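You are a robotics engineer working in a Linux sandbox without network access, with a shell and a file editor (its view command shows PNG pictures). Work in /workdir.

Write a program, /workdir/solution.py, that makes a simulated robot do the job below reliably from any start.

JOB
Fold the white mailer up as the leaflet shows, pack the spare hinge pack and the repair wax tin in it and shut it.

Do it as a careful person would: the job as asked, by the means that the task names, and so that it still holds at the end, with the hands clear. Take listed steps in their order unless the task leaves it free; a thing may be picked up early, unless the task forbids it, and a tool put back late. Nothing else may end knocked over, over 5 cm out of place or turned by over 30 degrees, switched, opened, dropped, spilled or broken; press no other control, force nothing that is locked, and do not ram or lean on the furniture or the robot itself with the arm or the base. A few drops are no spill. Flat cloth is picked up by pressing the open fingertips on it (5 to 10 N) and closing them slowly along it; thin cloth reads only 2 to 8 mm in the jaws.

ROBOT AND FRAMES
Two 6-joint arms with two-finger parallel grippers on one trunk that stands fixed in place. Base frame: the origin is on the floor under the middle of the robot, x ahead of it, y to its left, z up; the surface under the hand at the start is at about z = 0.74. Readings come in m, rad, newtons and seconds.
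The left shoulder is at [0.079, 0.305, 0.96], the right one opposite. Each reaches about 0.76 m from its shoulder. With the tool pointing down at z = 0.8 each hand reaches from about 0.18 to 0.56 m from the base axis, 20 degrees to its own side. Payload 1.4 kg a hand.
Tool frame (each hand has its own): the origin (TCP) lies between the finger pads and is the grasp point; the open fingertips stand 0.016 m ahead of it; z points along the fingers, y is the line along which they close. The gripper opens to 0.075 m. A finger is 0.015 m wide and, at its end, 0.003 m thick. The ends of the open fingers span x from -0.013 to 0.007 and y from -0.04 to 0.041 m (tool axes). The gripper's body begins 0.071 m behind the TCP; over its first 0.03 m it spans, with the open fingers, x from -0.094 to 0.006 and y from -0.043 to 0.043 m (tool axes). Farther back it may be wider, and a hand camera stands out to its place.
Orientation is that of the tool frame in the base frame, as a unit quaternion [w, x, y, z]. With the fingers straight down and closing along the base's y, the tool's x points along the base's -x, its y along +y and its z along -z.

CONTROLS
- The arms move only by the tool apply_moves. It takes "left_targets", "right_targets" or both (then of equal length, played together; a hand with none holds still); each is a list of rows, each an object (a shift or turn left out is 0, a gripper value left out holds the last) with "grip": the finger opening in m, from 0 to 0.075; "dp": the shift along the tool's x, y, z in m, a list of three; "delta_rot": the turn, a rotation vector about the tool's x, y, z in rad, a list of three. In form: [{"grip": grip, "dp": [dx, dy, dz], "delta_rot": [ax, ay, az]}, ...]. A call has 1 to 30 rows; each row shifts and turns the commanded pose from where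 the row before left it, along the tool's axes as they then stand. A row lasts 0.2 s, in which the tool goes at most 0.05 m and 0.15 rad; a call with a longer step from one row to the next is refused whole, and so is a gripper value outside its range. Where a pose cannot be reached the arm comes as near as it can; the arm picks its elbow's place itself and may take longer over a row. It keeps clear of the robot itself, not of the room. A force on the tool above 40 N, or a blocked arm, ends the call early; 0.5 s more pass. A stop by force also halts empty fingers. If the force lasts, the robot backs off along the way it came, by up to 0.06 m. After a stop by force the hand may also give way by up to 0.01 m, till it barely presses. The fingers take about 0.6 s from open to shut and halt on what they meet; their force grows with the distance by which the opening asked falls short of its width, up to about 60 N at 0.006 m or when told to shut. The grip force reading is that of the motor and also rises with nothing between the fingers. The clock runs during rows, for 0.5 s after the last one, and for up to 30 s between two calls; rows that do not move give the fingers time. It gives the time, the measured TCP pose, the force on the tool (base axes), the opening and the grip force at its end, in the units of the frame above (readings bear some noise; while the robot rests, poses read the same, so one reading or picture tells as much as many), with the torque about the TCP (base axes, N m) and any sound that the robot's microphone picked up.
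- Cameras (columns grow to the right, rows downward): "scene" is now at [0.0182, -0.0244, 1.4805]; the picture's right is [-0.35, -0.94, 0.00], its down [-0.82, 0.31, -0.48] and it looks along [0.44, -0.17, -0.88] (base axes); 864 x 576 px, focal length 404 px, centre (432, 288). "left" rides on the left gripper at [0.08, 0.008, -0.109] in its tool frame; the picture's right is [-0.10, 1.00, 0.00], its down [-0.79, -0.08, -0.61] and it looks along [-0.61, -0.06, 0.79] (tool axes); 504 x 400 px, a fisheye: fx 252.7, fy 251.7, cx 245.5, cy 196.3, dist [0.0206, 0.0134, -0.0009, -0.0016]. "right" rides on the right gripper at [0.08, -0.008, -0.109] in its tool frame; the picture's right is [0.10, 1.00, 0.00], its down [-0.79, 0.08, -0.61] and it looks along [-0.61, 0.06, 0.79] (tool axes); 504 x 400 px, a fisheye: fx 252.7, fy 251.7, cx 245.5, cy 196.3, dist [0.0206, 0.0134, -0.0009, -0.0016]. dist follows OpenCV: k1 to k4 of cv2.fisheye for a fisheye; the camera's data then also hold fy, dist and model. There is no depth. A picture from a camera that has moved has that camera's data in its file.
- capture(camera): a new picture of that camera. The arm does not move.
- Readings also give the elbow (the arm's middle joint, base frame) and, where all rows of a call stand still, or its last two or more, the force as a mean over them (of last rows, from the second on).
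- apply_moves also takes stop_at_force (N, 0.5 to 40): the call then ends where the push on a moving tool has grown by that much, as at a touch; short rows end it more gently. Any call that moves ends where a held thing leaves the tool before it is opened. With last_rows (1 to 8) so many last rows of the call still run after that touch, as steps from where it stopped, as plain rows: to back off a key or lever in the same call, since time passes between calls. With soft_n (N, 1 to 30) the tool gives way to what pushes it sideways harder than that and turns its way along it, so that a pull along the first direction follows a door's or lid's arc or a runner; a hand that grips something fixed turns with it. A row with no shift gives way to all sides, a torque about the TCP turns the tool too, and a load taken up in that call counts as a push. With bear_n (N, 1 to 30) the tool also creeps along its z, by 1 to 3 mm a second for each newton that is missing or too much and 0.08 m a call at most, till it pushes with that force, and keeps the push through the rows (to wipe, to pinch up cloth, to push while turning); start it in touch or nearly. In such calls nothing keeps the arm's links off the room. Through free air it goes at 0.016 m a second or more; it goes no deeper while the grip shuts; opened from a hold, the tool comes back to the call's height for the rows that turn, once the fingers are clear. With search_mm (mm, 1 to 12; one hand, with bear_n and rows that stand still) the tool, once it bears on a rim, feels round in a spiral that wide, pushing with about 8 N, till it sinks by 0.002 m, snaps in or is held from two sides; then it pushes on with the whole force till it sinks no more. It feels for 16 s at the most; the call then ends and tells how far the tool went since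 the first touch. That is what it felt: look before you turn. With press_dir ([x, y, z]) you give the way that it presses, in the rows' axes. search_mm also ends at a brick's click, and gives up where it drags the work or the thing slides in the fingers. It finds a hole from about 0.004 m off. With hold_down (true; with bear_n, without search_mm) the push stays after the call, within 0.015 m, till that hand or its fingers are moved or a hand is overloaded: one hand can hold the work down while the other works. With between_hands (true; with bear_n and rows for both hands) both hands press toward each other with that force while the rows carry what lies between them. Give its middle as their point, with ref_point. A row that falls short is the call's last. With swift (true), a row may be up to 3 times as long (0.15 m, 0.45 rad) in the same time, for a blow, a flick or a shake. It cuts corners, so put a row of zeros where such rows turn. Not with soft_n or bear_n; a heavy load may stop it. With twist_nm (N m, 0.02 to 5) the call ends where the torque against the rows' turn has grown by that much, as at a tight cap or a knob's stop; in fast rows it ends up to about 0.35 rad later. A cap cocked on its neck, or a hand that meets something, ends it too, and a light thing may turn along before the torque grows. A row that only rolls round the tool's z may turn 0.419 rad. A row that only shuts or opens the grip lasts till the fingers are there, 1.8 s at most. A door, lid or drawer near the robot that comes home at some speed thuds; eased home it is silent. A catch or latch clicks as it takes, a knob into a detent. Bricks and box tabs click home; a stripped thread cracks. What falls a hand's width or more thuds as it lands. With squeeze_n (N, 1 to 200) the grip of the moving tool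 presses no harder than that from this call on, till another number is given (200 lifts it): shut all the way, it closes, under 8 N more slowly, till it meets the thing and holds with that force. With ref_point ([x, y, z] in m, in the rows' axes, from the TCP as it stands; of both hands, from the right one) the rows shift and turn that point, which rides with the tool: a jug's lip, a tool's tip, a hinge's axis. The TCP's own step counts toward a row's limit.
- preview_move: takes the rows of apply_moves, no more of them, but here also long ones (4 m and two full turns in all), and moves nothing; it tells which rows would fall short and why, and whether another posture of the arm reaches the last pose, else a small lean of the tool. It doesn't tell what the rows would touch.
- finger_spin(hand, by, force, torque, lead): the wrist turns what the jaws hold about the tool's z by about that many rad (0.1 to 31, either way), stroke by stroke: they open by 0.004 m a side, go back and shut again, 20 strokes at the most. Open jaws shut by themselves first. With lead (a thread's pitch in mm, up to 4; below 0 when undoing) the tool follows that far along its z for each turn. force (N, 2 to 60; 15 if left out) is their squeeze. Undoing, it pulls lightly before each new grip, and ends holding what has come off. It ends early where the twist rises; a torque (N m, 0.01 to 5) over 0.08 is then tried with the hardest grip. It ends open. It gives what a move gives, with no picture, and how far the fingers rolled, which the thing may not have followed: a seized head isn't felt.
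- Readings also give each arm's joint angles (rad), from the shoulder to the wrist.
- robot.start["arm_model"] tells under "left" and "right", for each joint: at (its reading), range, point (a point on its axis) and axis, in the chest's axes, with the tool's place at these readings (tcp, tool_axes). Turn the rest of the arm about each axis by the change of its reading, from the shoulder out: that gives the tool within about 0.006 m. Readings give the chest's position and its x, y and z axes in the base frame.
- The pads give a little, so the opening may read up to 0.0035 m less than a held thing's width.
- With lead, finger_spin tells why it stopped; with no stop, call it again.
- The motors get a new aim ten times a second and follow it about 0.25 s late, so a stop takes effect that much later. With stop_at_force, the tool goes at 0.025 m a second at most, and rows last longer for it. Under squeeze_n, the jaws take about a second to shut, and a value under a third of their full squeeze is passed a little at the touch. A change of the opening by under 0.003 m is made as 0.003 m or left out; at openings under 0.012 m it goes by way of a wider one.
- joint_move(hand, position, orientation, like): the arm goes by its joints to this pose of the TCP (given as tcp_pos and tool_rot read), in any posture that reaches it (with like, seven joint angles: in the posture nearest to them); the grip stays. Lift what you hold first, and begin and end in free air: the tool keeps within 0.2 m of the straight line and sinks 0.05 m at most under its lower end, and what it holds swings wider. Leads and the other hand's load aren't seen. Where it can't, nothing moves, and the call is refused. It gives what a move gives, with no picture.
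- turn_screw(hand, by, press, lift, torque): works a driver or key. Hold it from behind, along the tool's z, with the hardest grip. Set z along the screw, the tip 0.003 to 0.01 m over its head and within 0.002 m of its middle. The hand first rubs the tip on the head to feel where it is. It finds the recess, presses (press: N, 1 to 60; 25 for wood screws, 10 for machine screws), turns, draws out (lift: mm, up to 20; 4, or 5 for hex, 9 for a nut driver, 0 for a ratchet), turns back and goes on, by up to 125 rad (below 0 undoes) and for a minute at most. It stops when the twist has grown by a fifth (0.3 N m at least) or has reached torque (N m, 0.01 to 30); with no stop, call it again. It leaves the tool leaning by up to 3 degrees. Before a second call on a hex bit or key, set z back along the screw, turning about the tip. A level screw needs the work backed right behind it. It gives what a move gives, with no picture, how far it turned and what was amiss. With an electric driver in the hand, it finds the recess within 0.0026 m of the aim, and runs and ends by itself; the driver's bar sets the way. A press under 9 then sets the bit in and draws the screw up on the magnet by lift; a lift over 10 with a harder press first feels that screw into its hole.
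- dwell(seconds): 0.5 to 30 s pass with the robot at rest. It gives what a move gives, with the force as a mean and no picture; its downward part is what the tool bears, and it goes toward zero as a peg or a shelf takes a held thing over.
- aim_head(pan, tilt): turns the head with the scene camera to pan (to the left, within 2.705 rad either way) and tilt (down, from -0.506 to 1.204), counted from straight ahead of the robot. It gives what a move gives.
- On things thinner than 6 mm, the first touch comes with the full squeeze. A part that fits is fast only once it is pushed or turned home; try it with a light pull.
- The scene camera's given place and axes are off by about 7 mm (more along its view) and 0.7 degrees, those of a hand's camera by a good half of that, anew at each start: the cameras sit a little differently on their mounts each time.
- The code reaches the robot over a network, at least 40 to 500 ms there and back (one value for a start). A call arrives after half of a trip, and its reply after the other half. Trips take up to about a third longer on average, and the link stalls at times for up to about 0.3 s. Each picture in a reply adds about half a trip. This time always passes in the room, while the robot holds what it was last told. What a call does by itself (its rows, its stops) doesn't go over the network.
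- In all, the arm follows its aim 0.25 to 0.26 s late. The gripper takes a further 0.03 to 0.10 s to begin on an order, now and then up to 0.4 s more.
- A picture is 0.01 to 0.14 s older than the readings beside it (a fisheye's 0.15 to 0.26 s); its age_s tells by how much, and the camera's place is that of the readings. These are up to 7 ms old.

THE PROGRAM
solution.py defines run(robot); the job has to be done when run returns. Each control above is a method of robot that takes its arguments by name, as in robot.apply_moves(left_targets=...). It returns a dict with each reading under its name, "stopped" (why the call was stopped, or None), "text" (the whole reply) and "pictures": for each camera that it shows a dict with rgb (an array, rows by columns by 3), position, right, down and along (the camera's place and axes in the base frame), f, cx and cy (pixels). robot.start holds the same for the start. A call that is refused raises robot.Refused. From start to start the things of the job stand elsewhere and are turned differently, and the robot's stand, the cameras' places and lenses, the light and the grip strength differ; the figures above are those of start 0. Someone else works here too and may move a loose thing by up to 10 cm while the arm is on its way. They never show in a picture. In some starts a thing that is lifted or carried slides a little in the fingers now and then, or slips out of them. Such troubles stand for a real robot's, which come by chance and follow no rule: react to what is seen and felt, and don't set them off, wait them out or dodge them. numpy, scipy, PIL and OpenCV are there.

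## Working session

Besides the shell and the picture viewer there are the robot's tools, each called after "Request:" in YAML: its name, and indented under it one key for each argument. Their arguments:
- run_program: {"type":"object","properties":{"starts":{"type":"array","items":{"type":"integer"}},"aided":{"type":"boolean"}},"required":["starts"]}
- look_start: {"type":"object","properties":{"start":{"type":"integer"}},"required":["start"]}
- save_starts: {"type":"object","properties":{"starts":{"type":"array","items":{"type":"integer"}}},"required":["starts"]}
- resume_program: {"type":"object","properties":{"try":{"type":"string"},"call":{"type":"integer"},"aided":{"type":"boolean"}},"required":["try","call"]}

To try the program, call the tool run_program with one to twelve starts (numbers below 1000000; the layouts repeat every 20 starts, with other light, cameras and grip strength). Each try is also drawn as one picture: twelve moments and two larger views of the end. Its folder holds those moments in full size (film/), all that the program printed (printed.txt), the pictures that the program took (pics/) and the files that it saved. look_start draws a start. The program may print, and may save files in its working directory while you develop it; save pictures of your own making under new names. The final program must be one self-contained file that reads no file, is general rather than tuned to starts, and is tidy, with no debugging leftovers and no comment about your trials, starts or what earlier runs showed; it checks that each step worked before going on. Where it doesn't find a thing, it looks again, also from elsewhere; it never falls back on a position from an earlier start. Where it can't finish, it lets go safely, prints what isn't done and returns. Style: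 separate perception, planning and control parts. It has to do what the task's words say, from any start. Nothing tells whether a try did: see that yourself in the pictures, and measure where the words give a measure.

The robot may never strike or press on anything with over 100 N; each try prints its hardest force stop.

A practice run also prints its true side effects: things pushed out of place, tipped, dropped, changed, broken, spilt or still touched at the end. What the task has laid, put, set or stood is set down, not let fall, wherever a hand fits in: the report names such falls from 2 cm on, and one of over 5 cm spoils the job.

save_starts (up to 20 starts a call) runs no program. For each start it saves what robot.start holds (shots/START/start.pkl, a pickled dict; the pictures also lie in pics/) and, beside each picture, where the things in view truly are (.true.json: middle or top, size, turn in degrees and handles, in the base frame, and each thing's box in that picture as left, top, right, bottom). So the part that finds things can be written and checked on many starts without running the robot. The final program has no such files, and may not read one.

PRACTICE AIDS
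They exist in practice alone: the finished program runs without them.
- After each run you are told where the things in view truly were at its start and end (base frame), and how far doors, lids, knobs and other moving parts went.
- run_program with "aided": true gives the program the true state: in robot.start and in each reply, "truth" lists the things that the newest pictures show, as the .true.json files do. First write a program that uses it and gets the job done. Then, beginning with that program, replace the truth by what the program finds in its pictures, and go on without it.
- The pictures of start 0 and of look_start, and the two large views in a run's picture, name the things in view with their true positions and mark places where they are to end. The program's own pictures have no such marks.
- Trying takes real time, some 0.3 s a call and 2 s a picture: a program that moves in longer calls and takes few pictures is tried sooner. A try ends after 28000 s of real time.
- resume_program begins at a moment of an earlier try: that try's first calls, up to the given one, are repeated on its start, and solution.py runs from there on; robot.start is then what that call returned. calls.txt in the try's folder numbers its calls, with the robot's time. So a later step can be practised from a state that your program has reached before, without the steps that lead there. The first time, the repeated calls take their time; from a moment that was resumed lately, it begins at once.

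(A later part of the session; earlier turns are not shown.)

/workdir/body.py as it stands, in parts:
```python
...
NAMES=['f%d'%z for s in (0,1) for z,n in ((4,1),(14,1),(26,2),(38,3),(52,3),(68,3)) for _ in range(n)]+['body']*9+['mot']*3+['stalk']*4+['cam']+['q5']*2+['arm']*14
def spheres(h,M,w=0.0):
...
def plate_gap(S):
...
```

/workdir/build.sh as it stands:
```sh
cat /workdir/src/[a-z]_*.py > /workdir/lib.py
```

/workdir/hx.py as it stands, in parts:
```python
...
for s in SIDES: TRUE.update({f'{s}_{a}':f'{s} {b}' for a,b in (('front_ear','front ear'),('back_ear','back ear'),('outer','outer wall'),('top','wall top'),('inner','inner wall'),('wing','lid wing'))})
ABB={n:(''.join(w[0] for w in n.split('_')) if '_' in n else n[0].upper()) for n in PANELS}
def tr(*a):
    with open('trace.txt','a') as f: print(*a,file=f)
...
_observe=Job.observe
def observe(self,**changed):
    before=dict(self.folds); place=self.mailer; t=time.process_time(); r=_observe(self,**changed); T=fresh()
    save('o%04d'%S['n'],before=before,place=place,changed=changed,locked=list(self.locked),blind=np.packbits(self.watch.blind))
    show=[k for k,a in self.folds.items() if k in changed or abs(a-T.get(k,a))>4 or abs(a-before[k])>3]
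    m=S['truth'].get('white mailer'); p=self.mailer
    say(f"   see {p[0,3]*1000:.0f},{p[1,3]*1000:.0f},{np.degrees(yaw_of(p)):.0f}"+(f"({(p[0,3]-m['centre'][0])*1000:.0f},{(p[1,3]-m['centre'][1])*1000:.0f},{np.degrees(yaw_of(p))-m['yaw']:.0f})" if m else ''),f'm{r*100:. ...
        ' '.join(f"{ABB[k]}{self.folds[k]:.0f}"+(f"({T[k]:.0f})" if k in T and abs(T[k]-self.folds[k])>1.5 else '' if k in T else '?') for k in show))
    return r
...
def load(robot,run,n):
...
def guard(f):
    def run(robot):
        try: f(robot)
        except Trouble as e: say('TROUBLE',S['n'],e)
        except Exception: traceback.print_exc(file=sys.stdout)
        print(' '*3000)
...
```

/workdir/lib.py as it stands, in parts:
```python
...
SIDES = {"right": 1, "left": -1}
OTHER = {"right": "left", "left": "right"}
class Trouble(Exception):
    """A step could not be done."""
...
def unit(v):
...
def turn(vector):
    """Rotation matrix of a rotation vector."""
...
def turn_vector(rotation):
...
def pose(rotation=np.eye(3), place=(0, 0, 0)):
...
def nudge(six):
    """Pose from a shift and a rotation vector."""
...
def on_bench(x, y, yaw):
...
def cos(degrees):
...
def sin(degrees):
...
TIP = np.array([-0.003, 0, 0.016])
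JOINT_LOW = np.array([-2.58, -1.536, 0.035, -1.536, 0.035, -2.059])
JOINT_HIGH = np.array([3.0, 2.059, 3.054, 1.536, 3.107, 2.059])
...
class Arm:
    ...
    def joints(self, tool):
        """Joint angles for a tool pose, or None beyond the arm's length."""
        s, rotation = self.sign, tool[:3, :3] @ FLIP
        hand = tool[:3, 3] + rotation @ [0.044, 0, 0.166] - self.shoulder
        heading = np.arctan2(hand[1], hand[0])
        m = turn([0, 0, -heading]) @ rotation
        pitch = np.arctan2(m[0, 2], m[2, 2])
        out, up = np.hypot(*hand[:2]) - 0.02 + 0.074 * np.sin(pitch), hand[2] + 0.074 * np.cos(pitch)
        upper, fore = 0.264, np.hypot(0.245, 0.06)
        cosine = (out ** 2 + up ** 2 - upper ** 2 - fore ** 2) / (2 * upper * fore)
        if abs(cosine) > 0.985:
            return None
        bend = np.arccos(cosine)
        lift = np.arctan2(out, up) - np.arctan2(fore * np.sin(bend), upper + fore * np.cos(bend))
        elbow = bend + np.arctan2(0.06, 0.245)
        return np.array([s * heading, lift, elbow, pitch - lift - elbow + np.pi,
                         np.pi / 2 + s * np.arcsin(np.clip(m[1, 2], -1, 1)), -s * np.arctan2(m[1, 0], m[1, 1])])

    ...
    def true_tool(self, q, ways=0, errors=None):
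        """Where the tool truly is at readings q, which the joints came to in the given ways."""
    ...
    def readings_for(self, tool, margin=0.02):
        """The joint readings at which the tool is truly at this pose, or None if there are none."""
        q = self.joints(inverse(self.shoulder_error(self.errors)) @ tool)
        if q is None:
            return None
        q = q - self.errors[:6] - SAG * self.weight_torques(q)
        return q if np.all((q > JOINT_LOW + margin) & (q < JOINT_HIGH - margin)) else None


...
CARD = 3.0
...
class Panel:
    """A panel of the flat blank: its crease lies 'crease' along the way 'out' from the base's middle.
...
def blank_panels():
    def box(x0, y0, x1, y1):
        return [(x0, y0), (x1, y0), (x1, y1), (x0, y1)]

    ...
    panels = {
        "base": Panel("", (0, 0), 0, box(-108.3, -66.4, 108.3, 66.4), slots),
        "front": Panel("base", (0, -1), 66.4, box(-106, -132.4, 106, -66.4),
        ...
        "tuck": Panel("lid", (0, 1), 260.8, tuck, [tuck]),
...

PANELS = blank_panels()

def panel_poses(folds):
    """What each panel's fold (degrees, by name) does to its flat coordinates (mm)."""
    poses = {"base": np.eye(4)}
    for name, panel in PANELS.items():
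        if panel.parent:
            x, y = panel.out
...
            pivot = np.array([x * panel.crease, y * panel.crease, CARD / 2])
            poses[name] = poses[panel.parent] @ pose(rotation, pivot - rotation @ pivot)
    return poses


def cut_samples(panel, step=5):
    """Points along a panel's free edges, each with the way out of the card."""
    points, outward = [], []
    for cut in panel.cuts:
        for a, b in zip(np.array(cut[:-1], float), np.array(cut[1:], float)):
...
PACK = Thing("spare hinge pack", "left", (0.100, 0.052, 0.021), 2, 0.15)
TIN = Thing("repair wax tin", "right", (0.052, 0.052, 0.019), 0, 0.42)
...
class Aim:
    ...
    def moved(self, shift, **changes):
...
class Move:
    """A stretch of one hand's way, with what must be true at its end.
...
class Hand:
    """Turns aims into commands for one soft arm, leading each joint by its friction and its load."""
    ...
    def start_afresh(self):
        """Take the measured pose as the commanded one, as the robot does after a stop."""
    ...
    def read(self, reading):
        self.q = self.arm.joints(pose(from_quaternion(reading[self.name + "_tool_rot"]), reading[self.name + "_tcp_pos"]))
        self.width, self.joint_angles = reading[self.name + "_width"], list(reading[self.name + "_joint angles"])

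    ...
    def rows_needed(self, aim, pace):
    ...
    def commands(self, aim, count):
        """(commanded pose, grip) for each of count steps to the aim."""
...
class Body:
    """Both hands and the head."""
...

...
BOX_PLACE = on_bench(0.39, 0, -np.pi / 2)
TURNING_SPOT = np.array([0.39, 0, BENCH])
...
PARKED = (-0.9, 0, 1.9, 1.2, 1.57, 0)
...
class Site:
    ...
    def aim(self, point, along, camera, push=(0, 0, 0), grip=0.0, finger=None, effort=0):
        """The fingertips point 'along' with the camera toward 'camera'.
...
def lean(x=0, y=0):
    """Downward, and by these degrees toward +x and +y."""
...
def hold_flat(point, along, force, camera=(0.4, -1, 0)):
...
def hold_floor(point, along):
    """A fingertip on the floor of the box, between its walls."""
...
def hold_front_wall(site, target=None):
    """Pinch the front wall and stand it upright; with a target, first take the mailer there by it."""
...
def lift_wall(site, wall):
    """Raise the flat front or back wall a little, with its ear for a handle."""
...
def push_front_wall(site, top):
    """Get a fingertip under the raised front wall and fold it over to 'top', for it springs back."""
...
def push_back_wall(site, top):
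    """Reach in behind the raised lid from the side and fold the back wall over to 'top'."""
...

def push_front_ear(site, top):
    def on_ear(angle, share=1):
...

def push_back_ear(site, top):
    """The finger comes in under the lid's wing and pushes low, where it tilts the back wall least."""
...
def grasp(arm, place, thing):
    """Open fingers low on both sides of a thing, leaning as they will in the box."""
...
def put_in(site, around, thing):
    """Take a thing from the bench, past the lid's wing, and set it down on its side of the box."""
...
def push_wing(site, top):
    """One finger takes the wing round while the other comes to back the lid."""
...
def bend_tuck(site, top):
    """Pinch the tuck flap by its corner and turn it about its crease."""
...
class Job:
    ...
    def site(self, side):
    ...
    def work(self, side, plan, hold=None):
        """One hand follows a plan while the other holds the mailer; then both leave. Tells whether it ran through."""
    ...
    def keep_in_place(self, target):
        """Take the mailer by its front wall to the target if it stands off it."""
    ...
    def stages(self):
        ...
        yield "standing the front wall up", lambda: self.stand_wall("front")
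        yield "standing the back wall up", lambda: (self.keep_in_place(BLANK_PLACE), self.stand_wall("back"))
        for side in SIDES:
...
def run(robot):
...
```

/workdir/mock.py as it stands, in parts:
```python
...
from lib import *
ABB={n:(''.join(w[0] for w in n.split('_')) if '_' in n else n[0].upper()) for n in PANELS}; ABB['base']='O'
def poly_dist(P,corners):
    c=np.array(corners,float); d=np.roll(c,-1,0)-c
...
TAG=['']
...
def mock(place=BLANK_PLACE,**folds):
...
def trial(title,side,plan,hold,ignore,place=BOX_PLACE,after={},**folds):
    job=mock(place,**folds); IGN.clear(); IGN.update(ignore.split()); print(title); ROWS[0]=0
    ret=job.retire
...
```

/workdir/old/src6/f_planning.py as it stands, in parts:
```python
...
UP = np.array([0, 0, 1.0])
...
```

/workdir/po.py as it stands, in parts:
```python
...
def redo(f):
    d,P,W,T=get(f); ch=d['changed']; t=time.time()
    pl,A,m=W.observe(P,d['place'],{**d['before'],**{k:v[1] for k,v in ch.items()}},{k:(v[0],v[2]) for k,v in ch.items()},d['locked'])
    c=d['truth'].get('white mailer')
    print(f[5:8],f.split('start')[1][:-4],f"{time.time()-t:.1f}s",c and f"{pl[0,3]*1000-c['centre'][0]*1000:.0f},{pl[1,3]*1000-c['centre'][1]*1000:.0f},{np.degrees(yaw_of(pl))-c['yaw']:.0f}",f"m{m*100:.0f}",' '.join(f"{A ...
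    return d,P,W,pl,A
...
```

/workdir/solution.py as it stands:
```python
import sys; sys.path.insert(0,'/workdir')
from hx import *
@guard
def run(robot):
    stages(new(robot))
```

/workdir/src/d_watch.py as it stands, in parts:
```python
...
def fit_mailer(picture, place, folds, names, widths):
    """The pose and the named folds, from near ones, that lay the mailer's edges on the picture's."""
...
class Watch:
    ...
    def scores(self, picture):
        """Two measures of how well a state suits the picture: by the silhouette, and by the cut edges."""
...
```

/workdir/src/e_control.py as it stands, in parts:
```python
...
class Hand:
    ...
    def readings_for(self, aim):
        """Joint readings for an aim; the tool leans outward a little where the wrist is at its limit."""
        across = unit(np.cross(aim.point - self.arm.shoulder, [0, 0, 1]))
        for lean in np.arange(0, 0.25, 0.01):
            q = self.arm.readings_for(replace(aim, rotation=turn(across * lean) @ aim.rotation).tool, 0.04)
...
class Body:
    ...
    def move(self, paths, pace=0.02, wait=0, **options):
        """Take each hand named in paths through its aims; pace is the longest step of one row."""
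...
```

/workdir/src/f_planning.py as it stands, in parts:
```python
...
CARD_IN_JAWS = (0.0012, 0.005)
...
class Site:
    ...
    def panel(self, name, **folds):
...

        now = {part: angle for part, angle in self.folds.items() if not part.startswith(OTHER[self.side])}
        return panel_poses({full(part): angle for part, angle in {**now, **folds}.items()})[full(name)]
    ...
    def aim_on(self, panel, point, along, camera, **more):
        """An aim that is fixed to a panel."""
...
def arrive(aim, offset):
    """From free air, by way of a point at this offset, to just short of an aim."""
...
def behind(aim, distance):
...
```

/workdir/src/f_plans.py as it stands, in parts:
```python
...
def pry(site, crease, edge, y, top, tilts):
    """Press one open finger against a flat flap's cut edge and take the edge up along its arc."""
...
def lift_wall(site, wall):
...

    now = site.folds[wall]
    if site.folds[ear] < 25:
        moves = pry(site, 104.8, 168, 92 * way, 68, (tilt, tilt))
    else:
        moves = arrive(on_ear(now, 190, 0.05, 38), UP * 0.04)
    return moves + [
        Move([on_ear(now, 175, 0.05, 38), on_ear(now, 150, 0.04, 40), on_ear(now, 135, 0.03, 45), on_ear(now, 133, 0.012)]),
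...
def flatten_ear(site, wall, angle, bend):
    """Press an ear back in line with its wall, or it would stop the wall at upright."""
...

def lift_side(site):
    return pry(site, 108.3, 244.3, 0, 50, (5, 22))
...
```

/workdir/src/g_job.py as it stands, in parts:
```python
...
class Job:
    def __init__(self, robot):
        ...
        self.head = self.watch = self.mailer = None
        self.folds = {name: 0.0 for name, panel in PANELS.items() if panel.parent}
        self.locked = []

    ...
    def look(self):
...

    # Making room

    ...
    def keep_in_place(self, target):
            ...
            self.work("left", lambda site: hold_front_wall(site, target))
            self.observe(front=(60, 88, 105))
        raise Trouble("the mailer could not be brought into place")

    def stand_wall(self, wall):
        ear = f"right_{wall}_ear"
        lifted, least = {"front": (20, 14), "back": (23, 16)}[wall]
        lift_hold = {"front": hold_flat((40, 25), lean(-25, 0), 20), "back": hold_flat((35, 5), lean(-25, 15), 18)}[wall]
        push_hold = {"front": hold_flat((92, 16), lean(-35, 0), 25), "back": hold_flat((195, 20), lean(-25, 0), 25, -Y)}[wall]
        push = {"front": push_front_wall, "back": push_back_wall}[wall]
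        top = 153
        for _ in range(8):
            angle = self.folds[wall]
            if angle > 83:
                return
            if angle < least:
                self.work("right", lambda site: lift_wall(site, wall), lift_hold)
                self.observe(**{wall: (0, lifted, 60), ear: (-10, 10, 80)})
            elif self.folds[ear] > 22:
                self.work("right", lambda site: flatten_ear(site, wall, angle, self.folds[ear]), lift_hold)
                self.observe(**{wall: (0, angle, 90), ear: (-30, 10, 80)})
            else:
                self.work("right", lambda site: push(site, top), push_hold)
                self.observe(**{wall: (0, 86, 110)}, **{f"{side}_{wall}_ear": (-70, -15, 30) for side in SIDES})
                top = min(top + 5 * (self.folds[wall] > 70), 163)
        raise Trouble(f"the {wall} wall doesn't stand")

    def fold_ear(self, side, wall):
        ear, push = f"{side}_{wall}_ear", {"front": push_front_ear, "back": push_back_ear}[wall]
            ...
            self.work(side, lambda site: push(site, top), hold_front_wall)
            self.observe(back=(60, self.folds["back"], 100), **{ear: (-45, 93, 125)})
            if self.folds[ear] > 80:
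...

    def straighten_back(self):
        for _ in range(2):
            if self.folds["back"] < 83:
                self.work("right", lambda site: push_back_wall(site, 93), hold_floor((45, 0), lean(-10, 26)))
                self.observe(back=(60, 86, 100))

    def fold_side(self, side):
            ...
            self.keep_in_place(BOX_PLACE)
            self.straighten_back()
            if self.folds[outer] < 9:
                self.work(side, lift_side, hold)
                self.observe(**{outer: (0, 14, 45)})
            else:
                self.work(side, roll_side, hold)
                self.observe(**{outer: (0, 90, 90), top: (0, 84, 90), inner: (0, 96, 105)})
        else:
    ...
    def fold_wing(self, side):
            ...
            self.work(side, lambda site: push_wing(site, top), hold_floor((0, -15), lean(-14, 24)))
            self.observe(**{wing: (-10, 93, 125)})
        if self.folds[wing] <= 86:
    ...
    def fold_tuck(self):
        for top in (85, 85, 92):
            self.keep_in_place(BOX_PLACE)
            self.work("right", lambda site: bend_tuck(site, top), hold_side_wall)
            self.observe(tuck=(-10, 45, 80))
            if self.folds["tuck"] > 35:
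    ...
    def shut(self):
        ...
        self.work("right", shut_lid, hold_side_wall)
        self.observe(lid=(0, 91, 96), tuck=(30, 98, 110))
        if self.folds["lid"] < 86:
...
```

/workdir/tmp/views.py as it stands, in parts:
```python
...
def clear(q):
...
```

```bash
cd /workdir && python - <<'E'
s=open('src/b_arm.py').read()
s=s.replace('"""Joint angles for a tool pose, or None beyond the arm\'s length."""','"""Joint angles for a tool pose; beyond the arm\'s length the elbow is straight."""')
s=s.replace('''        if abs(cosine) > 0.985:
            return None
        bend = np.arccos(cosine)''','''        bend = np.arccos(np.clip(cosine, -1, 1))''')
s=s.replace('''        if q is None:
            return None
        q = q - self''','''        q = q - self''')
s=s.replace("JOINT_LOW = np.array([-2.58, -1.536, 0.035,","JOINT_LOW = np.array([-2.58, -1.536, 0.37,")
open('src/b_arm.py','w').write(s)
s=open('src/c_mailer.py').read()
s=s.replace('"base": Panel("", (0, 0), 0,','"base": Panel("", (0, -1), -66.4,')
a=s.index("def panel_poses"); b=s.index("def cut_samples")
s=s[:a]+'''def panel_poses(folds):
    """What each panel's fold (degrees, by name) does to its flat coordinates (mm).

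    The base's fold is how far it has rocked up about its back crease, as it does under a low lid's weight.
    """
    poses = {"": np.eye(4)}
    for name, panel in PANELS.items():
        x, y = panel.out
        rotation = turn(np.radians(folds.get(name, 0)) * np.array([y, -x, 0]))
        pivot = np.array([x * panel.crease, y * panel.crease, CARD / 2])
        poses[name] = poses[panel.parent] @ pose(rotation, pivot - rotation @ pivot)
    del poses[""]
    return poses


'''+s[b:]
open('src/c_mailer.py','w').write(s)
E
sh build.sh; cat > tmp/e2.py <<'E'
import sys,pickle; sys.path.insert(0,'/workdir')
import body
from lib import *
for st,n in ((15,149),(11,107),(7,96)):
    job=pickle.load(open(f'runs/064_start{st}/ck{n}.pkl','rb'))[0]; h=job.hands['right']; h.load=np.zeros(6)
    for i,m in enumerate(lift_wall(job.site('right'),'front')):
        g=[]
        for a in m.aims:
            for tool,grip in h.commands(a,h.rows_needed(a,m.pace)):
                Sp=body.spheres('right',tool,grip); lo=np.array([-0.078,-0.405,0.86]); hi=np.array([0.145,0.405,0.893])
                d=np.linalg.norm(Sp[:-14,:3]-np.clip(Sp[:-14,:3],lo,hi),axis=1)-Sp[:-14,3]; g.append(round(d.min()*1000)); last=body.NAMES[d.argmin()],np.round(Sp[d.argmin(),:3]*1000)
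        if i in(7,8,9): print(st,i,g,last)
E
python tmp/e2.py
```

```text
15 7 [47, 42, 37, 28, 22, 17, 12, 8, 6, 4, 3, 7, 1, 1, 1, 5, 5, 5, 10, 10, 11, 11, 11] ('cam', array([ 175., -175.,  898.]))
15 8 [11] ('cam', array([ 175., -175.,  898.]))
15 9 [11, 15, 20, 25, 30, 35, 41, 46, 52, 57, 63, 68, 74, 79, 84, 90, 95, 101, 106, 111, 116, 122] ('cam', array([ 283., -189.,  919.]))
11 7 [66, 62, 53, 48, 43, 39, 35, 32, 31, 34, 33, 28, 27, 27, 31, 31, 31, 27, 35, 35, 35, 36] ('cam', array([ 199., -198.,  903.]))
11 8 [36] ('cam', array([ 199., -198.,  903.]))
11 9 [36, 39, 45, 51, 56, 62, 68, 74, 80, 86, 92, 98, 104, 110, 116, 122, 128, 134, 140, 146, 152, 155] ('f4', array([ 286., -132.,  787.]))
7 7 [79, 75, 67, 63, 59, 55, 51, 48, 45, 43, 47, 46, 41, 40, 40, 44, 44, 44, 40, 48, 48, 49, 49] ('cam', array([ 212., -196.,  907.]))
7 8 [49] ('cam', array([ 212., -196.,  907.]))
7 9 [49, 52, 57, 62, 68, 73, 78, 84, 89, 95, 100, 105, 111, 116, 122, 127, 133, 138, 144, 149, 154, 160, 165, 166, 168] ('f4', array([ 303., -128.,  792.]))
```

```bash
cd /workdir && cat > mc.py <<'E'
"""reach margins of the plans under arm errors"""
import sys, io, contextlib, lib, body
from lib import *
W={}; J=[None]; TAG=['']
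def note(k,v,big=False):
    if k not in W or (v>W[k][0] if big else v<W[k][0]): W[k]=(v,TAG[0])
def send(self,steps,**k):
    for h,st in steps.items():
        for tool,grip in st[::-2]: note(h[0]+'plate',body.plate_gap(body.spheres(h,tool,grip))*1000)
        self.hands[h].q=self.hands[h].goal.copy(); self.hands[h].width=self.hands[h].grip
_rf=Hand.readings_for
def readings_for(self,aim):
    try: q=_rf(self,aim)
    except Trouble:
        W.setdefault('FAIL',[]).append(self.name[0]+TAG[0]+':q%d'%(1+np.minimum((q:=self.arm.joints(aim.tool)-self.arm.errors[:6])-JOINT_LOW,JOINT_HIGH-q).argmin())); raise
    note(self.name[0]+'lean',np.degrees(np.linalg.norm(turn_vector(self.arm.true_tool(q)[:3,:3].T@aim.rotation))),True); return q
_play=Body.play
def play(self,name,moves):
    for i,m in enumerate(moves):
        TAG[0]=f'm{i}'; _play(self,name,[replace(m,jaws=(-1,1),slack=9,pace=0.02)])
    TAG[0]='out'
Body.send=send; Body.settle=Body.anchor=lambda *a,**k:None; Body.play=play; Hand.take_up_load=lambda *a:None; Hand.readings_for=readings_for
class R: start={f'{h}_{k}':v for h,s in SIDES.items() for k,v in (('tool_rot',[0,0,1,0]),('tcp_pos',[.3,-.3*s,.95]),('width',0),('joint angles',[]))}
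def sample(i):
    rng=np.random.default_rng(i); job=Job(R); J[0]=job; sg=lambda: rng.choice([-1,1]); frame=np.array([0.009*(-1)**(i//2),0.007*sg(),0])
    for hand in job.hands.values():
        a=hand.arm; a.errors[:6]=[0,0,0.005,0.1*(-1)**i,0.04*sg(),0.06*sg()]; home=np.array([0.1,0.136,1.8,1.2,1.567,0.1])
        a.errors[6:9]=(a.tool(home)-a.true_tool(home))[:3,3]+frame; hand.q=np.array(PARKED); hand.start_afresh()
    return job,nudge([0.008*sg(),-0.008*(-1)**(i//2+1),0,0,0,0.05*sg()])
def sides(*names): return {f'{s}_{p}':90 for s in names for p in('outer','top','inner','front_ear','back_ear')}
def trial(title,side,plan,hold,ignore,place=BOX_PLACE,after={},**folds):
    if len(sys.argv)>1 and not any(title.startswith(a) for a in sys.argv[1:]): return
    W.clear()
    for i in range(12):
        job,off=sample(i); job.mailer=place@off; job.folds.update(folds); TAG[0]='in'
        with contextlib.redirect_stdout(io.StringIO()): job.work(side,plan,hold)
    print(f'{title:12}',' '.join(f'{k}={v[0]:.0f}({v[1]})' for k,v in W.items() if k!='FAIL' and (v[0]<25 if 'plate' in k else v[0]>1)),*W.get('FAIL',[]))
E
cat > tmp/plans.py <<'E'
A=FRONT_PLACE; B=BACK_PLACE
trial('lift front','right',lambda s:lift_wall(s,'front'),hold_flat((40,25),lean(-25,0),20),'rfe F',A,after=dict(front=20))
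trial('push front','right',lambda s:push_front_wall(s,155),hold_flat((92,16),lean(-35,0),25),'F',A,front=20,after=dict(front=88))
W_=dict(front=88,right_front_ear=-22,left_front_ear=-25)
trial('shift1','left',lambda s:hold_front_wall(s,B),None,'F',A,**W_)
trial('lift back','right',lambda s:lift_wall(s,'back'),hold_flat((35,5),lean(-25,15),18),'rbe B',B,after=dict(back=23),**W_)
trial('push back','right',lambda s:push_back_wall(s,155),hold_flat((195,20),lean(-25,0),25,-Y),'L B rw',B,back=23,after=dict(back=84),**W_)
W_['back']=82
trial('shift2','left',lambda s:hold_front_wall(s,BOX_PLACE),None,'F',B,**W_)
trial('back ear','right',lambda s:push_back_ear(s,170),hold_front_wall,'rbe F',after=dict(right_back_ear=93,back=72),**W_)
W_['right_back_ear']=93; W_['back']=72
trial('front ear','right',lambda s:push_front_ear(s,170),hold_front_wall,'rfe F',after=dict(right_front_ear=93),**W_)
W_.update({f'{s}_{w}_ear':93 for s in SIDES for w in('front','back')})
H=hold_floor((45,0),lean(-10,26))
trial('straighten','right',lambda s:push_back_wall(s,93),H,'L B rw',after=dict(back=85),**W_)
W_['back']=85
trial('lift side','right',lift_side,H,'ri',after=dict(right_outer=13),**W_)
trial('roll side','right',roll_side,H,'ri ro rt rfe rbe',right_outer=13,after=sides('right'),**W_)
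W_.update(sides('right','left'),back=88)
trial('seat','right',seat_side,None,'rt',**W_)
trial('lock','right',lock_side,None,'rt ri ro',**W_)
for th,yaw in ((PACK,0),(PACK,1),(PACK,-1.2),(TIN,0)):
  trial('pack',th.hand,lambda s:put_in(s,grasp(J[0].hands[th.hand].arm,on_bench(.41,-.43*SIDES[th.hand],yaw),th),th),None,'',**W_)
trial('wing','left',lambda s:push_wing(s,170),hold_floor((0,-15),lean(-14,24)),'lw',after=dict(left_wing=93),**W_)
W_.update(left_wing=93,right_wing=93)
trial('tuck','right',lambda s:bend_tuck(s,85),hold_side_wall,'T',after=dict(tuck=45),**W_)
trial('shut','right',shut_lid,hold_side_wall,'T L lw rw',tuck=45,after=dict(lid=91,tuck=98),**W_)
E
cat > t5.py <<'E'
from mock import *
exec(open('tmp/plans.py').read())
E
cat > t6.py <<'E'
from mc import *
exec(open('tmp/plans.py').read())
E
python - <<'E'
s=open('mock.py').read()
s=s.replace("    job=mock(place,**folds); IGN","    if len(sys.argv)>1 and not any(title.startswith(a) for a in sys.argv[1:]): return\n    job=mock(place,**folds); IGN")
open('mock.py','w').write(s)
s=open('src/f_planning.py').read()
s=s.replace("BLANK_PLACE = on_bench(0.365, 0, -np.pi / 2)\n","FRONT_PLACE = on_bench(0.365, 0, np.radians(-80))\nBACK_PLACE = on_bench(0.355, 0, np.radians(-98))\n")
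open('src/f_planning.py','w').write(s)
s=open('src/g_job.py').read()
s=s.replace("self.keep_in_place(BLANK_PLACE)","self.keep_in_place(BACK_PLACE)").replace("BLANK_PLACE","FRONT_PLACE")
open('src/g_job.py','w').write(s)
E
sed -i 's/BLANK_PLACE/BOX_PLACE/' mock.py; sh build.sh; time python t6.py
```

```text
lift front   rlean=8(m9) rm9:q4 rm9:q4 rm9:q4 rm9:q4 rm9:q4 rm9:q4
push front   rplate=5(m1)
shift1       
lift back    
push back    rlean=1(out)
shift2       
back ear     rlean=1(m0)
front ear    
straighten   lplate=21(m0) rlean=12(m0) rm0:q4 rm0:q4 rm0:q4 rm0:q4
lift side    lplate=21(m0)
roll side    lplate=21(m0) rplate=25(out)
seat         
lock         
pack         
pack         
pack         
pack         
wing         rplate=17(m0) llean=11(m0) lm3:q6
tuck         lplate=7(m2) rlean=10(m0) rm2:q4 rm2:q4
shut         lplate=7(m2) rlean=13(m0)
real	0m25.747s
user	0m25.871s
sys	0m0.048s
```

```bash
cd /workdir && cat > scan.py <<'E'
"""scan.py title 'old|new1|new2' ... : textual variants of lib.py through t6 (reach) and optionally t5 (clearance)"""
import sys,itertools,subprocess,os,shutil
from concurrent.futures import ThreadPoolExecutor
src=open('lib.py').read(); plans=open('tmp/plans.py').read(); both=sys.argv[1]=='-c'; args=sys.argv[1+both:]
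titles=args[0].split(','); V=[a.split('|') for a in args[1:]]
for v in V: assert v[0] in src or v[0] in plans,v[0]
def one(k):
    i,c=k; d=f'tmp/v{i}'; os.makedirs(d+'/tmp',exist_ok=True); s,p=src,plans
    for v,n in zip(V,c): s=s.replace(v[0],n); p=p.replace(v[0],n)
    open(d+'/lib.py','w').write(s); open(d+'/tmp/plans.py','w').write(p)
    for f in('t5.py','t6.py','mc.py','mock.py','body.py'): shutil.copy(f,d)
    o=''.join(subprocess.run(['python',t,*titles],cwd=d,capture_output=True,text=True).stdout for t in ['t6.py']+['t5.py']*both)
    shutil.rmtree(d); return ' / '.join(c)+' => '+' '.join(o.split())
with ThreadPoolExecutor(2) as ex:
    for r in ex.map(one,enumerate(itertools.product(*[v[1:] for v in V]))): print(r[:420])
E
python scan.py "lift front,push front" "on_bench(0.365, 0, np.radians(-80))|on_bench(0.375, 0, np.radians(-88))|on_bench(0.375, 0.05, np.radians(-85))|on_bench(0.375, -0.05, np.radians(-85))|on_bench(0.37, 0.08, np.radians(-82))|on_bench(0.38, 0.05, np.radians(-90))" "(60, 10, 40, -10)|(60, 10, 40, -10)|(50, 10, 40, -10)"
```

```text
on_bench(0.375, 0, np.radians(-88)) / (60, 10, 40, -10) => lift front rplate=14(m7) rm9:q4 rm9:q4 rm9:q4 rm9:q4 rm9:q4 rm9:q4 push front rplate=19(m1)
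on_bench(0.375, 0, np.radians(-88)) / (50, 10, 40, -10) => lift front rlean=14(m9) rplate=14(m7) rm9:q4 rm9:q4 rm9:q4 rm9:q4 push front rplate=19(m1)
on_bench(0.375, 0.05, np.radians(-85)) / (60, 10, 40, -10) => lift front rlean=3(m9) rm9:q4 rm9:q4 rm9:q4 rm9:q4 rm9:q4 rm9:q4 push front rplate=16(m1)
on_bench(0.375, 0.05, np.radians(-85)) / (50, 10, 40, -10) => lift front rm9:q4 rm9:q4 rm9:q4 rm9:q4 rm9:q4 rm9:q4 push front rplate=16(m1)
on_bench(0.375, -0.05, np.radians(-85)) / (60, 10, 40, -10) => lift front rlean=5(m9) rm9:q4 rm9:q4 rm9:q4 rm9:q4 rm9:q4 rm9:q4 push front rplate=19(m1)
on_bench(0.375, -0.05, np.radians(-85)) / (50, 10, 40, -10) => lift front rlean=7(m9) rm9:q4 rm9:q4 rm9:q4 rm9:q4 rm9:q4 rm9:q4 push front rplate=19(m1)
on_bench(0.37, 0.08, np.radians(-82)) / (60, 10, 40, -10) => lift front rlean=6(m9) rm9:q4 rm9:q4 rm9:q4 rm9:q4 rm9:q4 rm9:q4 push front rplate=9(m0)
on_bench(0.37, 0.08, np.radians(-82)) / (50, 10, 40, -10) => lift front rlean=4(m9) rm9:q4 rm9:q4 rm9:q4 rm9:q4 rm9:q4 rm9:q4 push front rplate=9(m0)
on_bench(0.38, 0.05, np.radians(-90)) / (60, 10, 40, -10) => lift front rlean=13(m9) rplate=8(m7) rm9:q4 push front rplate=24(m1)
on_bench(0.38, 0.05, np.radians(-90)) / (50, 10, 40, -10) => lift front rlean=12(m9) rplate=8(m7) push front rplate=24(m1)
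```

```bash
cd /workdir && python scan.py -c "lift front" "on_bench(0.365, 0, np.radians(-80))|on_bench(0.375, 0.04, np.radians(-88))" "(60, 10, 40, -10)|(50, 0, 37, -10)|(55, 10, 37, -10)|(60, 20, 37, -10)|(70, 20, 37, -10)|(45, 0, 37, -10)|(45, 10, 37, -10)"; python scan.py -c "wing" "cos(35), -sin(35)|cos(25), -sin(25)|cos(30), -sin(30)|cos(40), -sin(40)|cos(45), -sin(45)";  python scan.py -c "tuck,shut" "lean(-28, 22)|lean(-28, 15)|lean(-35, 10)" "slant, now = 58|slant, now = 65|slant, now = 72"
```

```text
on_bench(0.375, 0.04, np.radians(-88)) / (50, 0, 37, -10) => lift front rplate=-9(m7) lift front m7 | rplate=16 m8 | rplate=16 m9 | rplate=16
on_bench(0.375, 0.04, np.radians(-88)) / (55, 10, 37, -10) => lift front rlean=9(m9) rplate=13(m7) lift front
on_bench(0.375, 0.04, np.radians(-88)) / (60, 20, 37, -10) => lift front rlean=7(m9) rm9:q4 rm9:q4 rm9:q4 rm9:q4 rm9:q4 rm9:q4 lift front m9 | rq=4(q4) r:ro=9(body@16/19) r:rt=9(body@16/19) r:ri=9(body@16/19) m10 | r:ro=7(f68@10/21) r:rt=7(f68@10/21) r:ri=8(body@10/21)
on_bench(0.375, 0.04, np.radians(-88)) / (70, 20, 37, -10) => lift front rlean=9(m9) rm9:q4 rm9:q4 rm9:q4 rm9:q4 rm9:q4 rm9:q4 lift front the right hand can't reach [ 0.296 -0.077 0.787] back_off | rq=5(q4)
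on_bench(0.375, 0.04, np.radians(-88)) / (45, 0, 37, -10) => lift front rplate=-9(m7) lift front m7 | rplate=17 m8 | rplate=17 m9 | rplate=17
on_bench(0.375, 0.04, np.radians(-88)) / (45, 10, 37, -10) => lift front rlean=8(m9) rplate=12(m7) lift front m9 | rfloor=3 r:ri=0(body@21/22) r:ro=9(f68@21/22) r:rt=9(f68@21/22) m10 | r:ri=2(body@0/22)
cos(25), -sin(25) => wing rplate=17(m0) llean=13(m0) lm0:q4 lm3:q6 lm0:q4 lm0:q4 lm0:q4 lm3:q6 wing m0 | lq=4(q4) m3 | l:L=-1(f38@4/6) m4 | l:L=-1(f38@0/4) m5 | l:L=-1(f38@0/9)
cos(30), -sin(30) => wing rplate=17(m0) llean=12(m0) lm0:q4 lm3:q6 lm4:q6 lm4:q6 wing m0 | lq=4(q4) m3 | l:L=-1(f38@3/6) m4 | l:L=-1(f38@0/4) m5 | l:L=-1(f38@0/9)
cos(40), -sin(40) => wing rplate=17(m0) llean=7(m0) wing m0 | lq=4(q4) m3 | l:L=-1(f38@3/6) m4 | l:L=-1(f38@0/4) m5 | l:L=-1(f38@0/9)
cos(45), -sin(45) => wing rplate=17(m0) llean=6(m0) wing m3 | l:L=-1(f38@3/6) m4 | l:L=-1(f38@0/4) m5 | l:L=-1(f38@0/9)
lean(-28, 15) / slant, now = 65 => tuck lplate=20(m2) rlean=14(m0) rm2:q4 shut lplate=20(m2) rlean=13(m0) tuck shut m0 | rq=5(q4) back_off | r:L=-4(f4@0/9)
lean(-28, 15) / slant, now = 72 => tuck lplate=20(m2) rlean=6(m0) rm0:q6 rm0:q4 rm0:q4 rm0:q4 rm0:q4 shut lplate=20(m2) rlean=13(m0) tuck m2 | r:rw=7(f38@41/42) m3 | r:rw=8(f38@0/17) shut m0 | rq=5(q4) back_off | r:L=-4(f4@0/9)
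lean(-35, 10) / slant, now = 65 => tuck rlean=14(m0) rm2:q4 shut rlean=13(m0) tuck shut m0 | rq=5(q4) back_off | r:L=-4(f4@0/9)
lean(-35, 10) / slant, now = 72 => tuck rlean=6(m0) rm0:q6 rm0:q4 rm0:q4 rm0:q4 rm0:q4 shut rlean=13(m0) tuck m2 | r:rw=7(f38@41/42) m3 | r:rw=8(f38@0/17) shut m0 | rq=5(q4) back_off | r:L=-4(f4@0/9)
```

```bash
cd /workdir && python - <<'E'
s=open('src/f_planning.py').read()
s=s.replace("on_bench(0.365, 0, np.radians(-80))","on_bench(0.376, 0.04, np.radians(-88))")
open('src/f_planning.py','w').write(s)
s=open('src/f_plans.py').read()
s=s.replace("(60, 10, 40, -10)","(55, 10, 38, -10)").replace("cos(35), -sin(35)","cos(41), -sin(41)").replace("lean(-28, 22)","lean(-32, 14)").replace("slant, now = 58","slant, now = 63")
s=s.replace('''def lift_side(site):''','''def straighten_back_wall(site):
    """Take the back wall by its ear and stand it upright."""
    def on_ear(wall, ear, grip=0.0, force=0):
        aim = site.aim_on(site.panel("back_ear", back=wall, back_ear=ear), (152, 108, CARD / 2), (-sin(38), -cos(38), 0), X, grip=grip)
        return aim.moved(0, push=-force * UP)

    wall, ear = site.folds["back"], site.folds["back_ear"]
    around = on_ear(wall, ear, 0.035)
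    return arrive(around, behind(around, 0.07)) + [
        Move([around, on_ear(wall, ear)], wait=3, jaws=CARD_IN_JAWS),
        Move([on_ear((wall + 91) / 2, 91), on_ear(91, 90), on_ear(91, 90, force=8)], pace=0.006)]


def lift_side(site):''')
open('src/f_plans.py','w').write(s)
s=open('src/g_job.py').read()
s=s.replace('self.work("right", lambda site: push_back_wall(site, 93), hold_floor((45, 0), lean(-10, 26)))','self.work(side, straighten_back_wall)').replace("def straighten_back(self):","def straighten_back(self, side):").replace("self.straighten_back()","self.straighten_back(side)")
open('src/g_job.py','w').write(s)
s=open('tmp/plans.py').read()
s=s.replace("lambda s:push_back_wall(s,93),H,'L B rw'","straighten_back_wall,None,'rbe'")
open('tmp/plans.py','w').write(s)
E
sh build.sh; cat runs/048_start11/solution.py | tail -n +4; head -8 runs/048_start11/printed.txt | cut -c1-150; python t5.py straighten lift shift push; python scan.py "" "on_bench(0.39, 0, -np|on_bench(0.39, 0, -np|on_bench(0.38, 0, -np"
```

```text
def run(robot):
    job=load(robot,'047_start11','ears'); job.angles.update({'right front ear':96,'left front ear':96})
    hold_ear(job,'left'); side_pry(job,'right'); ckpt(job,'pried'); side_roll(job,'right'); leave(job,'right',0.02); let_go(job,'left'); leave(job,'left',0.01); st(job,'end',name='end'); ckpt(job,'side1')
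291 pinch F[0.0,-0.7,5.8]  L[-98,36,56]m[0,-1,-1]w2.1 |  
293 upright F[1.4,0.6,9.5]  L[-108,13,40]m[-3,-6,-3]w2.1 | F=89 B=91 lfe=96 lbe=89 rfe=96 rbe=92 @385,-5,742,-90
297 touch F[-1.4,2.0,8.1]  R[250,0,0]m[-1,0,0]w70.3 |  
298 in F[5.9,-3.9,3.1]  R[240,1,1]m[-4,1,1]w71.0 |  
299 in F[6.2,-4.4,1.8]  R[240,1,1]m[-4,1,0]w71.0 |  
301 10 F[4.1,-0.3,-3.0]  R[236,-4,23]m[-6,-4,-2]w70.8 | F=89? B=92 lfe=96 lbe=90 rfe=96 rbe=92 ro=6 rt=5 ri=4 @384,-3,742,-91
303 30 F[2.9,3.6,-2.2]  R[223,-7,64]m[-3,-7,-5]w70.3 | F=89? B=92 lfe=96 lbe=91 rfe=96 rbe=92 ro=16 rt=10 ri=9 @383,-2,744,-92 tilt1
305 50 F[8.4,0.3,-4.4]  R[212,-6,97]m[16,-6,-8]w70.1 | F=89? B=92? lfe=96 lbe=91 lo=6 rfe=96 rbe=92 ro=19 rt=10 ri=9 rw=2 @383,-2,752,-92 tilt6
lift front
push front
shift1
    back_off | l:F=-6(f26@0/10)
lift back
push back
shift2
straighten
    back_off | r:rbe=-5(f14@0/10)
lift side
on_bench(0.39, 0, -np => lift front rlean=12(m9) rplate=14(m7) push front rplate=19(m1) shift1 lift back push back rlean=1(out) shift2 back ear rlean=1(m0) front ear straighten rplate=21(out) lift side lplate=21(m0) roll side lplate=21(m0) rplate=25(out) seat lock pack pack pack pack wing rplate=17(m0) llean=7(m0) tuck lplate=24(m2) rlean=12(m0) rm2:q4 rm2:q4 shut lplate=24(m2) rlean=13(m0)
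on_bench(0.38, 0, -np => lift front rlean=12(m9) rplate=14(m7) push front rplate=19(m1) shift1 lift back push back rlean=1(out) shift2 back ear front ear straighten rplate=12(out) lift side lplate=12(m0) roll side lplate=12(m0) rplate=17(out) seat lock rplate=15(out) pack pack pack pack wing rplate=10(m0) llean=5(m0) tuck lplate=14(m2) rlean=10(m0) rm2:q4 rm2:q4 shut lplate=14(m2) rlean=11(m0)
```

```bash
cd /workdir && python - <<'E'
s=open('src/d_watch.py').read()
a=s.index("    def observe(")
s=s[:a]+'''    def observe(self, picture, place, guesses, loose, free):
        """The mailer's pose and folds, and the share of its edges that were found.

        guesses are folds that it may have now, loose gives the ranges of those in doubt, and free names all that can move.
        """
        covered, lined = self.scores(picture)

        def score(state):
            return covered(*state) + lined(*state)

        def slide(place, folds):
            ways = [sign * way for way in np.diag([1, 1, 0, 0, 0, 6])[[0, 1, 5]] for sign in (1, -1)]
            best = covered(place, folds)
            for step in np.repeat([0.016, 0.008, 0.004, 0.002, 0.001], 8):
                gain, moved = max(((covered(p, folds), p) for p in (place @ nudge(way * step) for way in ways)), key=lambda t: t[0])
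                if gain > best:
                    best, place = gain, moved
            return place, folds

        def scan(place, folds):
            for name, (low, high) in loose.items():
                place, folds = max(((place, {**folds, name: a}) for a in np.arange(low, high + 1, 3.0)), key=score)
            return place, folds

        state = max((slide(place, folds) for folds in (*guesses, scan(place, guesses[0])[1])), key=score)
        for _ in range(2):
            *state, matched = fit_mailer(picture, *scan(*slide(*state)), free, (2, 1.5, 1, 1))
        return *state, matched


RIDGE, WEIGHT, BIAS = 0.2, 3, 0.4

'''
s=s.replace('''            best = covered(place, folds)
            for step in np.repeat([0.016, 0.008, 0.004, 0.002, 0.001], 8):
                gain, moved = max(((covered(p, folds), p) for p in (place @ nudge(way * step) for way in ways)), key=lambda t: t[0])
                if gain > best:
                    best, place = gain, moved
''','''            best, step = covered(place, folds), 0.016
            while step > 0.0009:
                near = [place @ nudge(way * step) for way in ways]
                values = [covered(moved, folds) for moved in near]
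                if max(values) > best:
                    best, place = max(values), near[np.argmax(values)]
                else:
                    step /= 2
''')
open('src/d_watch.py','w').write(s)

s=open('src/e_control.py').read()
s=s.replace('''the tool leans outward a little where the wrist is at its limit."""
        across = unit(np.cross(aim.point - self.arm.shoulder, [0, 0, 1]))
''','''the tool leans a little where the wrist is at its limit."""
        across = unit(np.cross(aim.point - self.arm.shoulder, UP)) * np.sign(self.arm.joints(aim.tool)[3])
''')
open('src/e_control.py','w').write(s)

s=open('src/f_planning.py').read()
s=s.replace("if not part.startswith(OTHER[self.side])}","if not part.startswith((OTHER[self.side], \"base\"))}")
open('src/f_planning.py','w').write(s)

s=open('src/f_plans.py').read()
s=s.replace('''    if site.folds[ear] < 25:
        moves = pry(site, 104.8, 168, 92 * way, 68, (tilt, tilt))
    else:
        moves = arrive(on_ear(now, 190, 0.05, 38), UP * 0.04)
    return moves + [''','''    return pry(site, 104.8, 168, 92 * way, 68, (tilt, tilt)) + [''')
s=s.replace("now = site.folds[wall]\n","now = max(site.folds[wall], 0)\n")
open('src/f_plans.py','w').write(s)

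s=open('src/g_job.py').read()
a=s.index("    def observe("); b=s.index("    # Making room")
s=s[:a]+'''    def observe(self, *guesses, **loose):
        """See where the mailer is and how it is folded; guesses name folds that may have changed, loose their ranges."""
        free = [name for name in self.folds if name not in self.locked]
        guesses = [{**self.folds, **guess} for guess in (*guesses, {})]
        self.mailer, self.folds, matched = self.watch.observe(self.look(), self.mailer, guesses, loose, free)
        return matched

'''+s[b:]
s=s.replace('''self.folds = {name: 0.0 for name, panel in PANELS.items() if panel.parent}
        self.locked = []''','''self.folds = dict.fromkeys(PANELS, 0.0)
        self.locked = ["base"]''')
s=s.replace("self.observe(front=(60, 88, 105))","self.observe(front=(60, 105))")
a=s.index("    def stand_wall("); b=s.index("    def fold_ear(")
s=s[:a]+'''    def stand_wall(self, wall):
        ear = f"right_{wall}_ear"
        lift_hold = {"front": hold_flat((40, 25), lean(-25, 0), 20), "back": hold_flat((35, 5), lean(-25, 15), 18)}[wall]
        push_hold = {"front": hold_flat((92, 16), lean(-35, 0), 25), "back": hold_flat((195, 20), lean(-25, 0), 25, -Y)}[wall]
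        push = {"front": push_front_wall, "back": push_back_wall}[wall]
        guesses = [{"base": 0, wall: angle} for angle in (86, 50, 20, 0)]
        guesses += [{"base": angle, wall: angle} for angle in range(8, 36, 3) if wall == "back"]
        top, pushed = 154, False
        for _ in range(8):
            angle = self.folds[wall]
            if angle > 83:
                return
            if angle < 9:
                self.work("right", lambda site: lift_wall(site, wall), lift_hold)
            else:
                if pushed and angle < 70:
                    self.work("right", lambda site: flatten_ear(site, wall, angle, 50), lift_hold)
                top, pushed = min(top + 5 * (angle > 70), 164), True
                self.work("right", lambda site: push(site, top), push_hold)
            self.observe(*guesses, **{wall: (0, 110)}, **{f"{side}_{wall}_ear": (-60, 30) for side in SIDES if pushed})
        raise Trouble(f"the {wall} wall doesn't stand")

'''+s[b:]
s=s.replace('self.observe(back=(60, self.folds["back"], 100), **{ear: (-45, 93, 125)})','self.observe({ear: 93}, back=(60, 100), **{ear: (-45, 125)})')
s=s.replace('self.observe(back=(60, 86, 100))','self.observe({"back": 86}, back=(60, 100))')
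s=s.replace('self.observe(**{outer: (0, 14, 45)})','self.observe({outer: 14}, **{outer: (0, 45)})')
s=s.replace('self.observe(**{outer: (0, 90, 90), top: (0, 84, 90), inner: (0, 96, 105)})','self.observe({outer: 90, top: 84, inner: 96}, {outer: 52, top: 55, inner: 50},\n                             **{outer: (0, 90), top: (0, 90), inner: (0, 105)})')
s=s.replace('self.observe(**{wing: (-10, 93, 125)})','self.observe({wing: 93}, **{wing: (-10, 125)})')
s=s.replace('self.observe(tuck=(-10, 45, 80))','self.observe({"tuck": 45}, tuck=(-10, 80))').replace("(85, 85, 92)","(83, 85, 90)")
s=s.replace('self.observe(lid=(0, 91, 96), tuck=(30, 98, 110))','self.observe({"lid": 91, "tuck": 98}, {"lid": 45, "tuck": 55}, lid=(0, 96), tuck=(30, 110))')
open('src/g_job.py','w').write(s)

s=open('hx.py').read()
s=s.replace("def observe(self,**changed):","def observe(self,*guesses,**changed):").replace("_observe(self,**changed)","_observe(self,*guesses,**changed)").replace("changed=changed,","changed=changed,guesses=guesses,")
s=s.replace("for n in PANELS}\ndef tr","for n in PANELS}; ABB['base']='O'\ndef tr")
s=s.replace("except Exception: traceback.print_exc(file=sys.stdout)","except Exception: print(traceback.format_exc(chain=False)[-700:])")
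open('hx.py','w').write(s)
s=open('po.py').read()
a=s.index("    pl,A,m=W.observe("); b=s.index("    c=d['truth']")
s=s[:a]+'''    if 'guesses' not in d:
        w=next(iter(ch),'front'); d['guesses']=[{'base':0,w:a} for a in (86,50,20,0)]+[{'base':a,w:a} for a in range(8,36,3) if w=='back']; ch={k:(v[0],v[2]) for k,v in ch.items()}; d['before']['base']=0; d['locked']=['base']
    pl,A,m=W.observe(P,d['place'],[{**d['before'],**g} for g in (*d['guesses'],{})],ch,[n for n in d['before'] if n not in d['locked']])
'''+s[b:]
s=s.replace("if k in ch or abs","if k in ch or k=='base' and a or abs")
open('po.py','w').write(s)
E
sh build.sh; python t6.py tuck; python po.py 'runs/064_start11/o01*.pkl' runs/064_start15/o0173.pkl 'runs/064_start7/o*.pkl'
```

```text
tuck         lplate=24(m2) rlean=12(m0)
064 11/o0107 0.3s 2,5,-0 m94 
064 11/o0134 1.3s 3,5,-0 m94 F14? rfe21(17)
064 11/o0169 2.3s 2,5,0 m91 F88? rfe-29(-30) lfe-30(-30)
064 11/o0198 1.8s -1,4,-1 m94 B21? rbe12? O23?
064 15/o0173 1.3s -1,-3,-0 m86 F1? rfe-1(31)
064 7/o0096 0.3s -9,6,0 m84 
064 7/o0123 1.3s -8,6,0 m87 F15? rfe21(19)
064 7/o0158 2.3s -8,6,-0 m70 F86? rfe-15(-14) lfe-25(-22)
```

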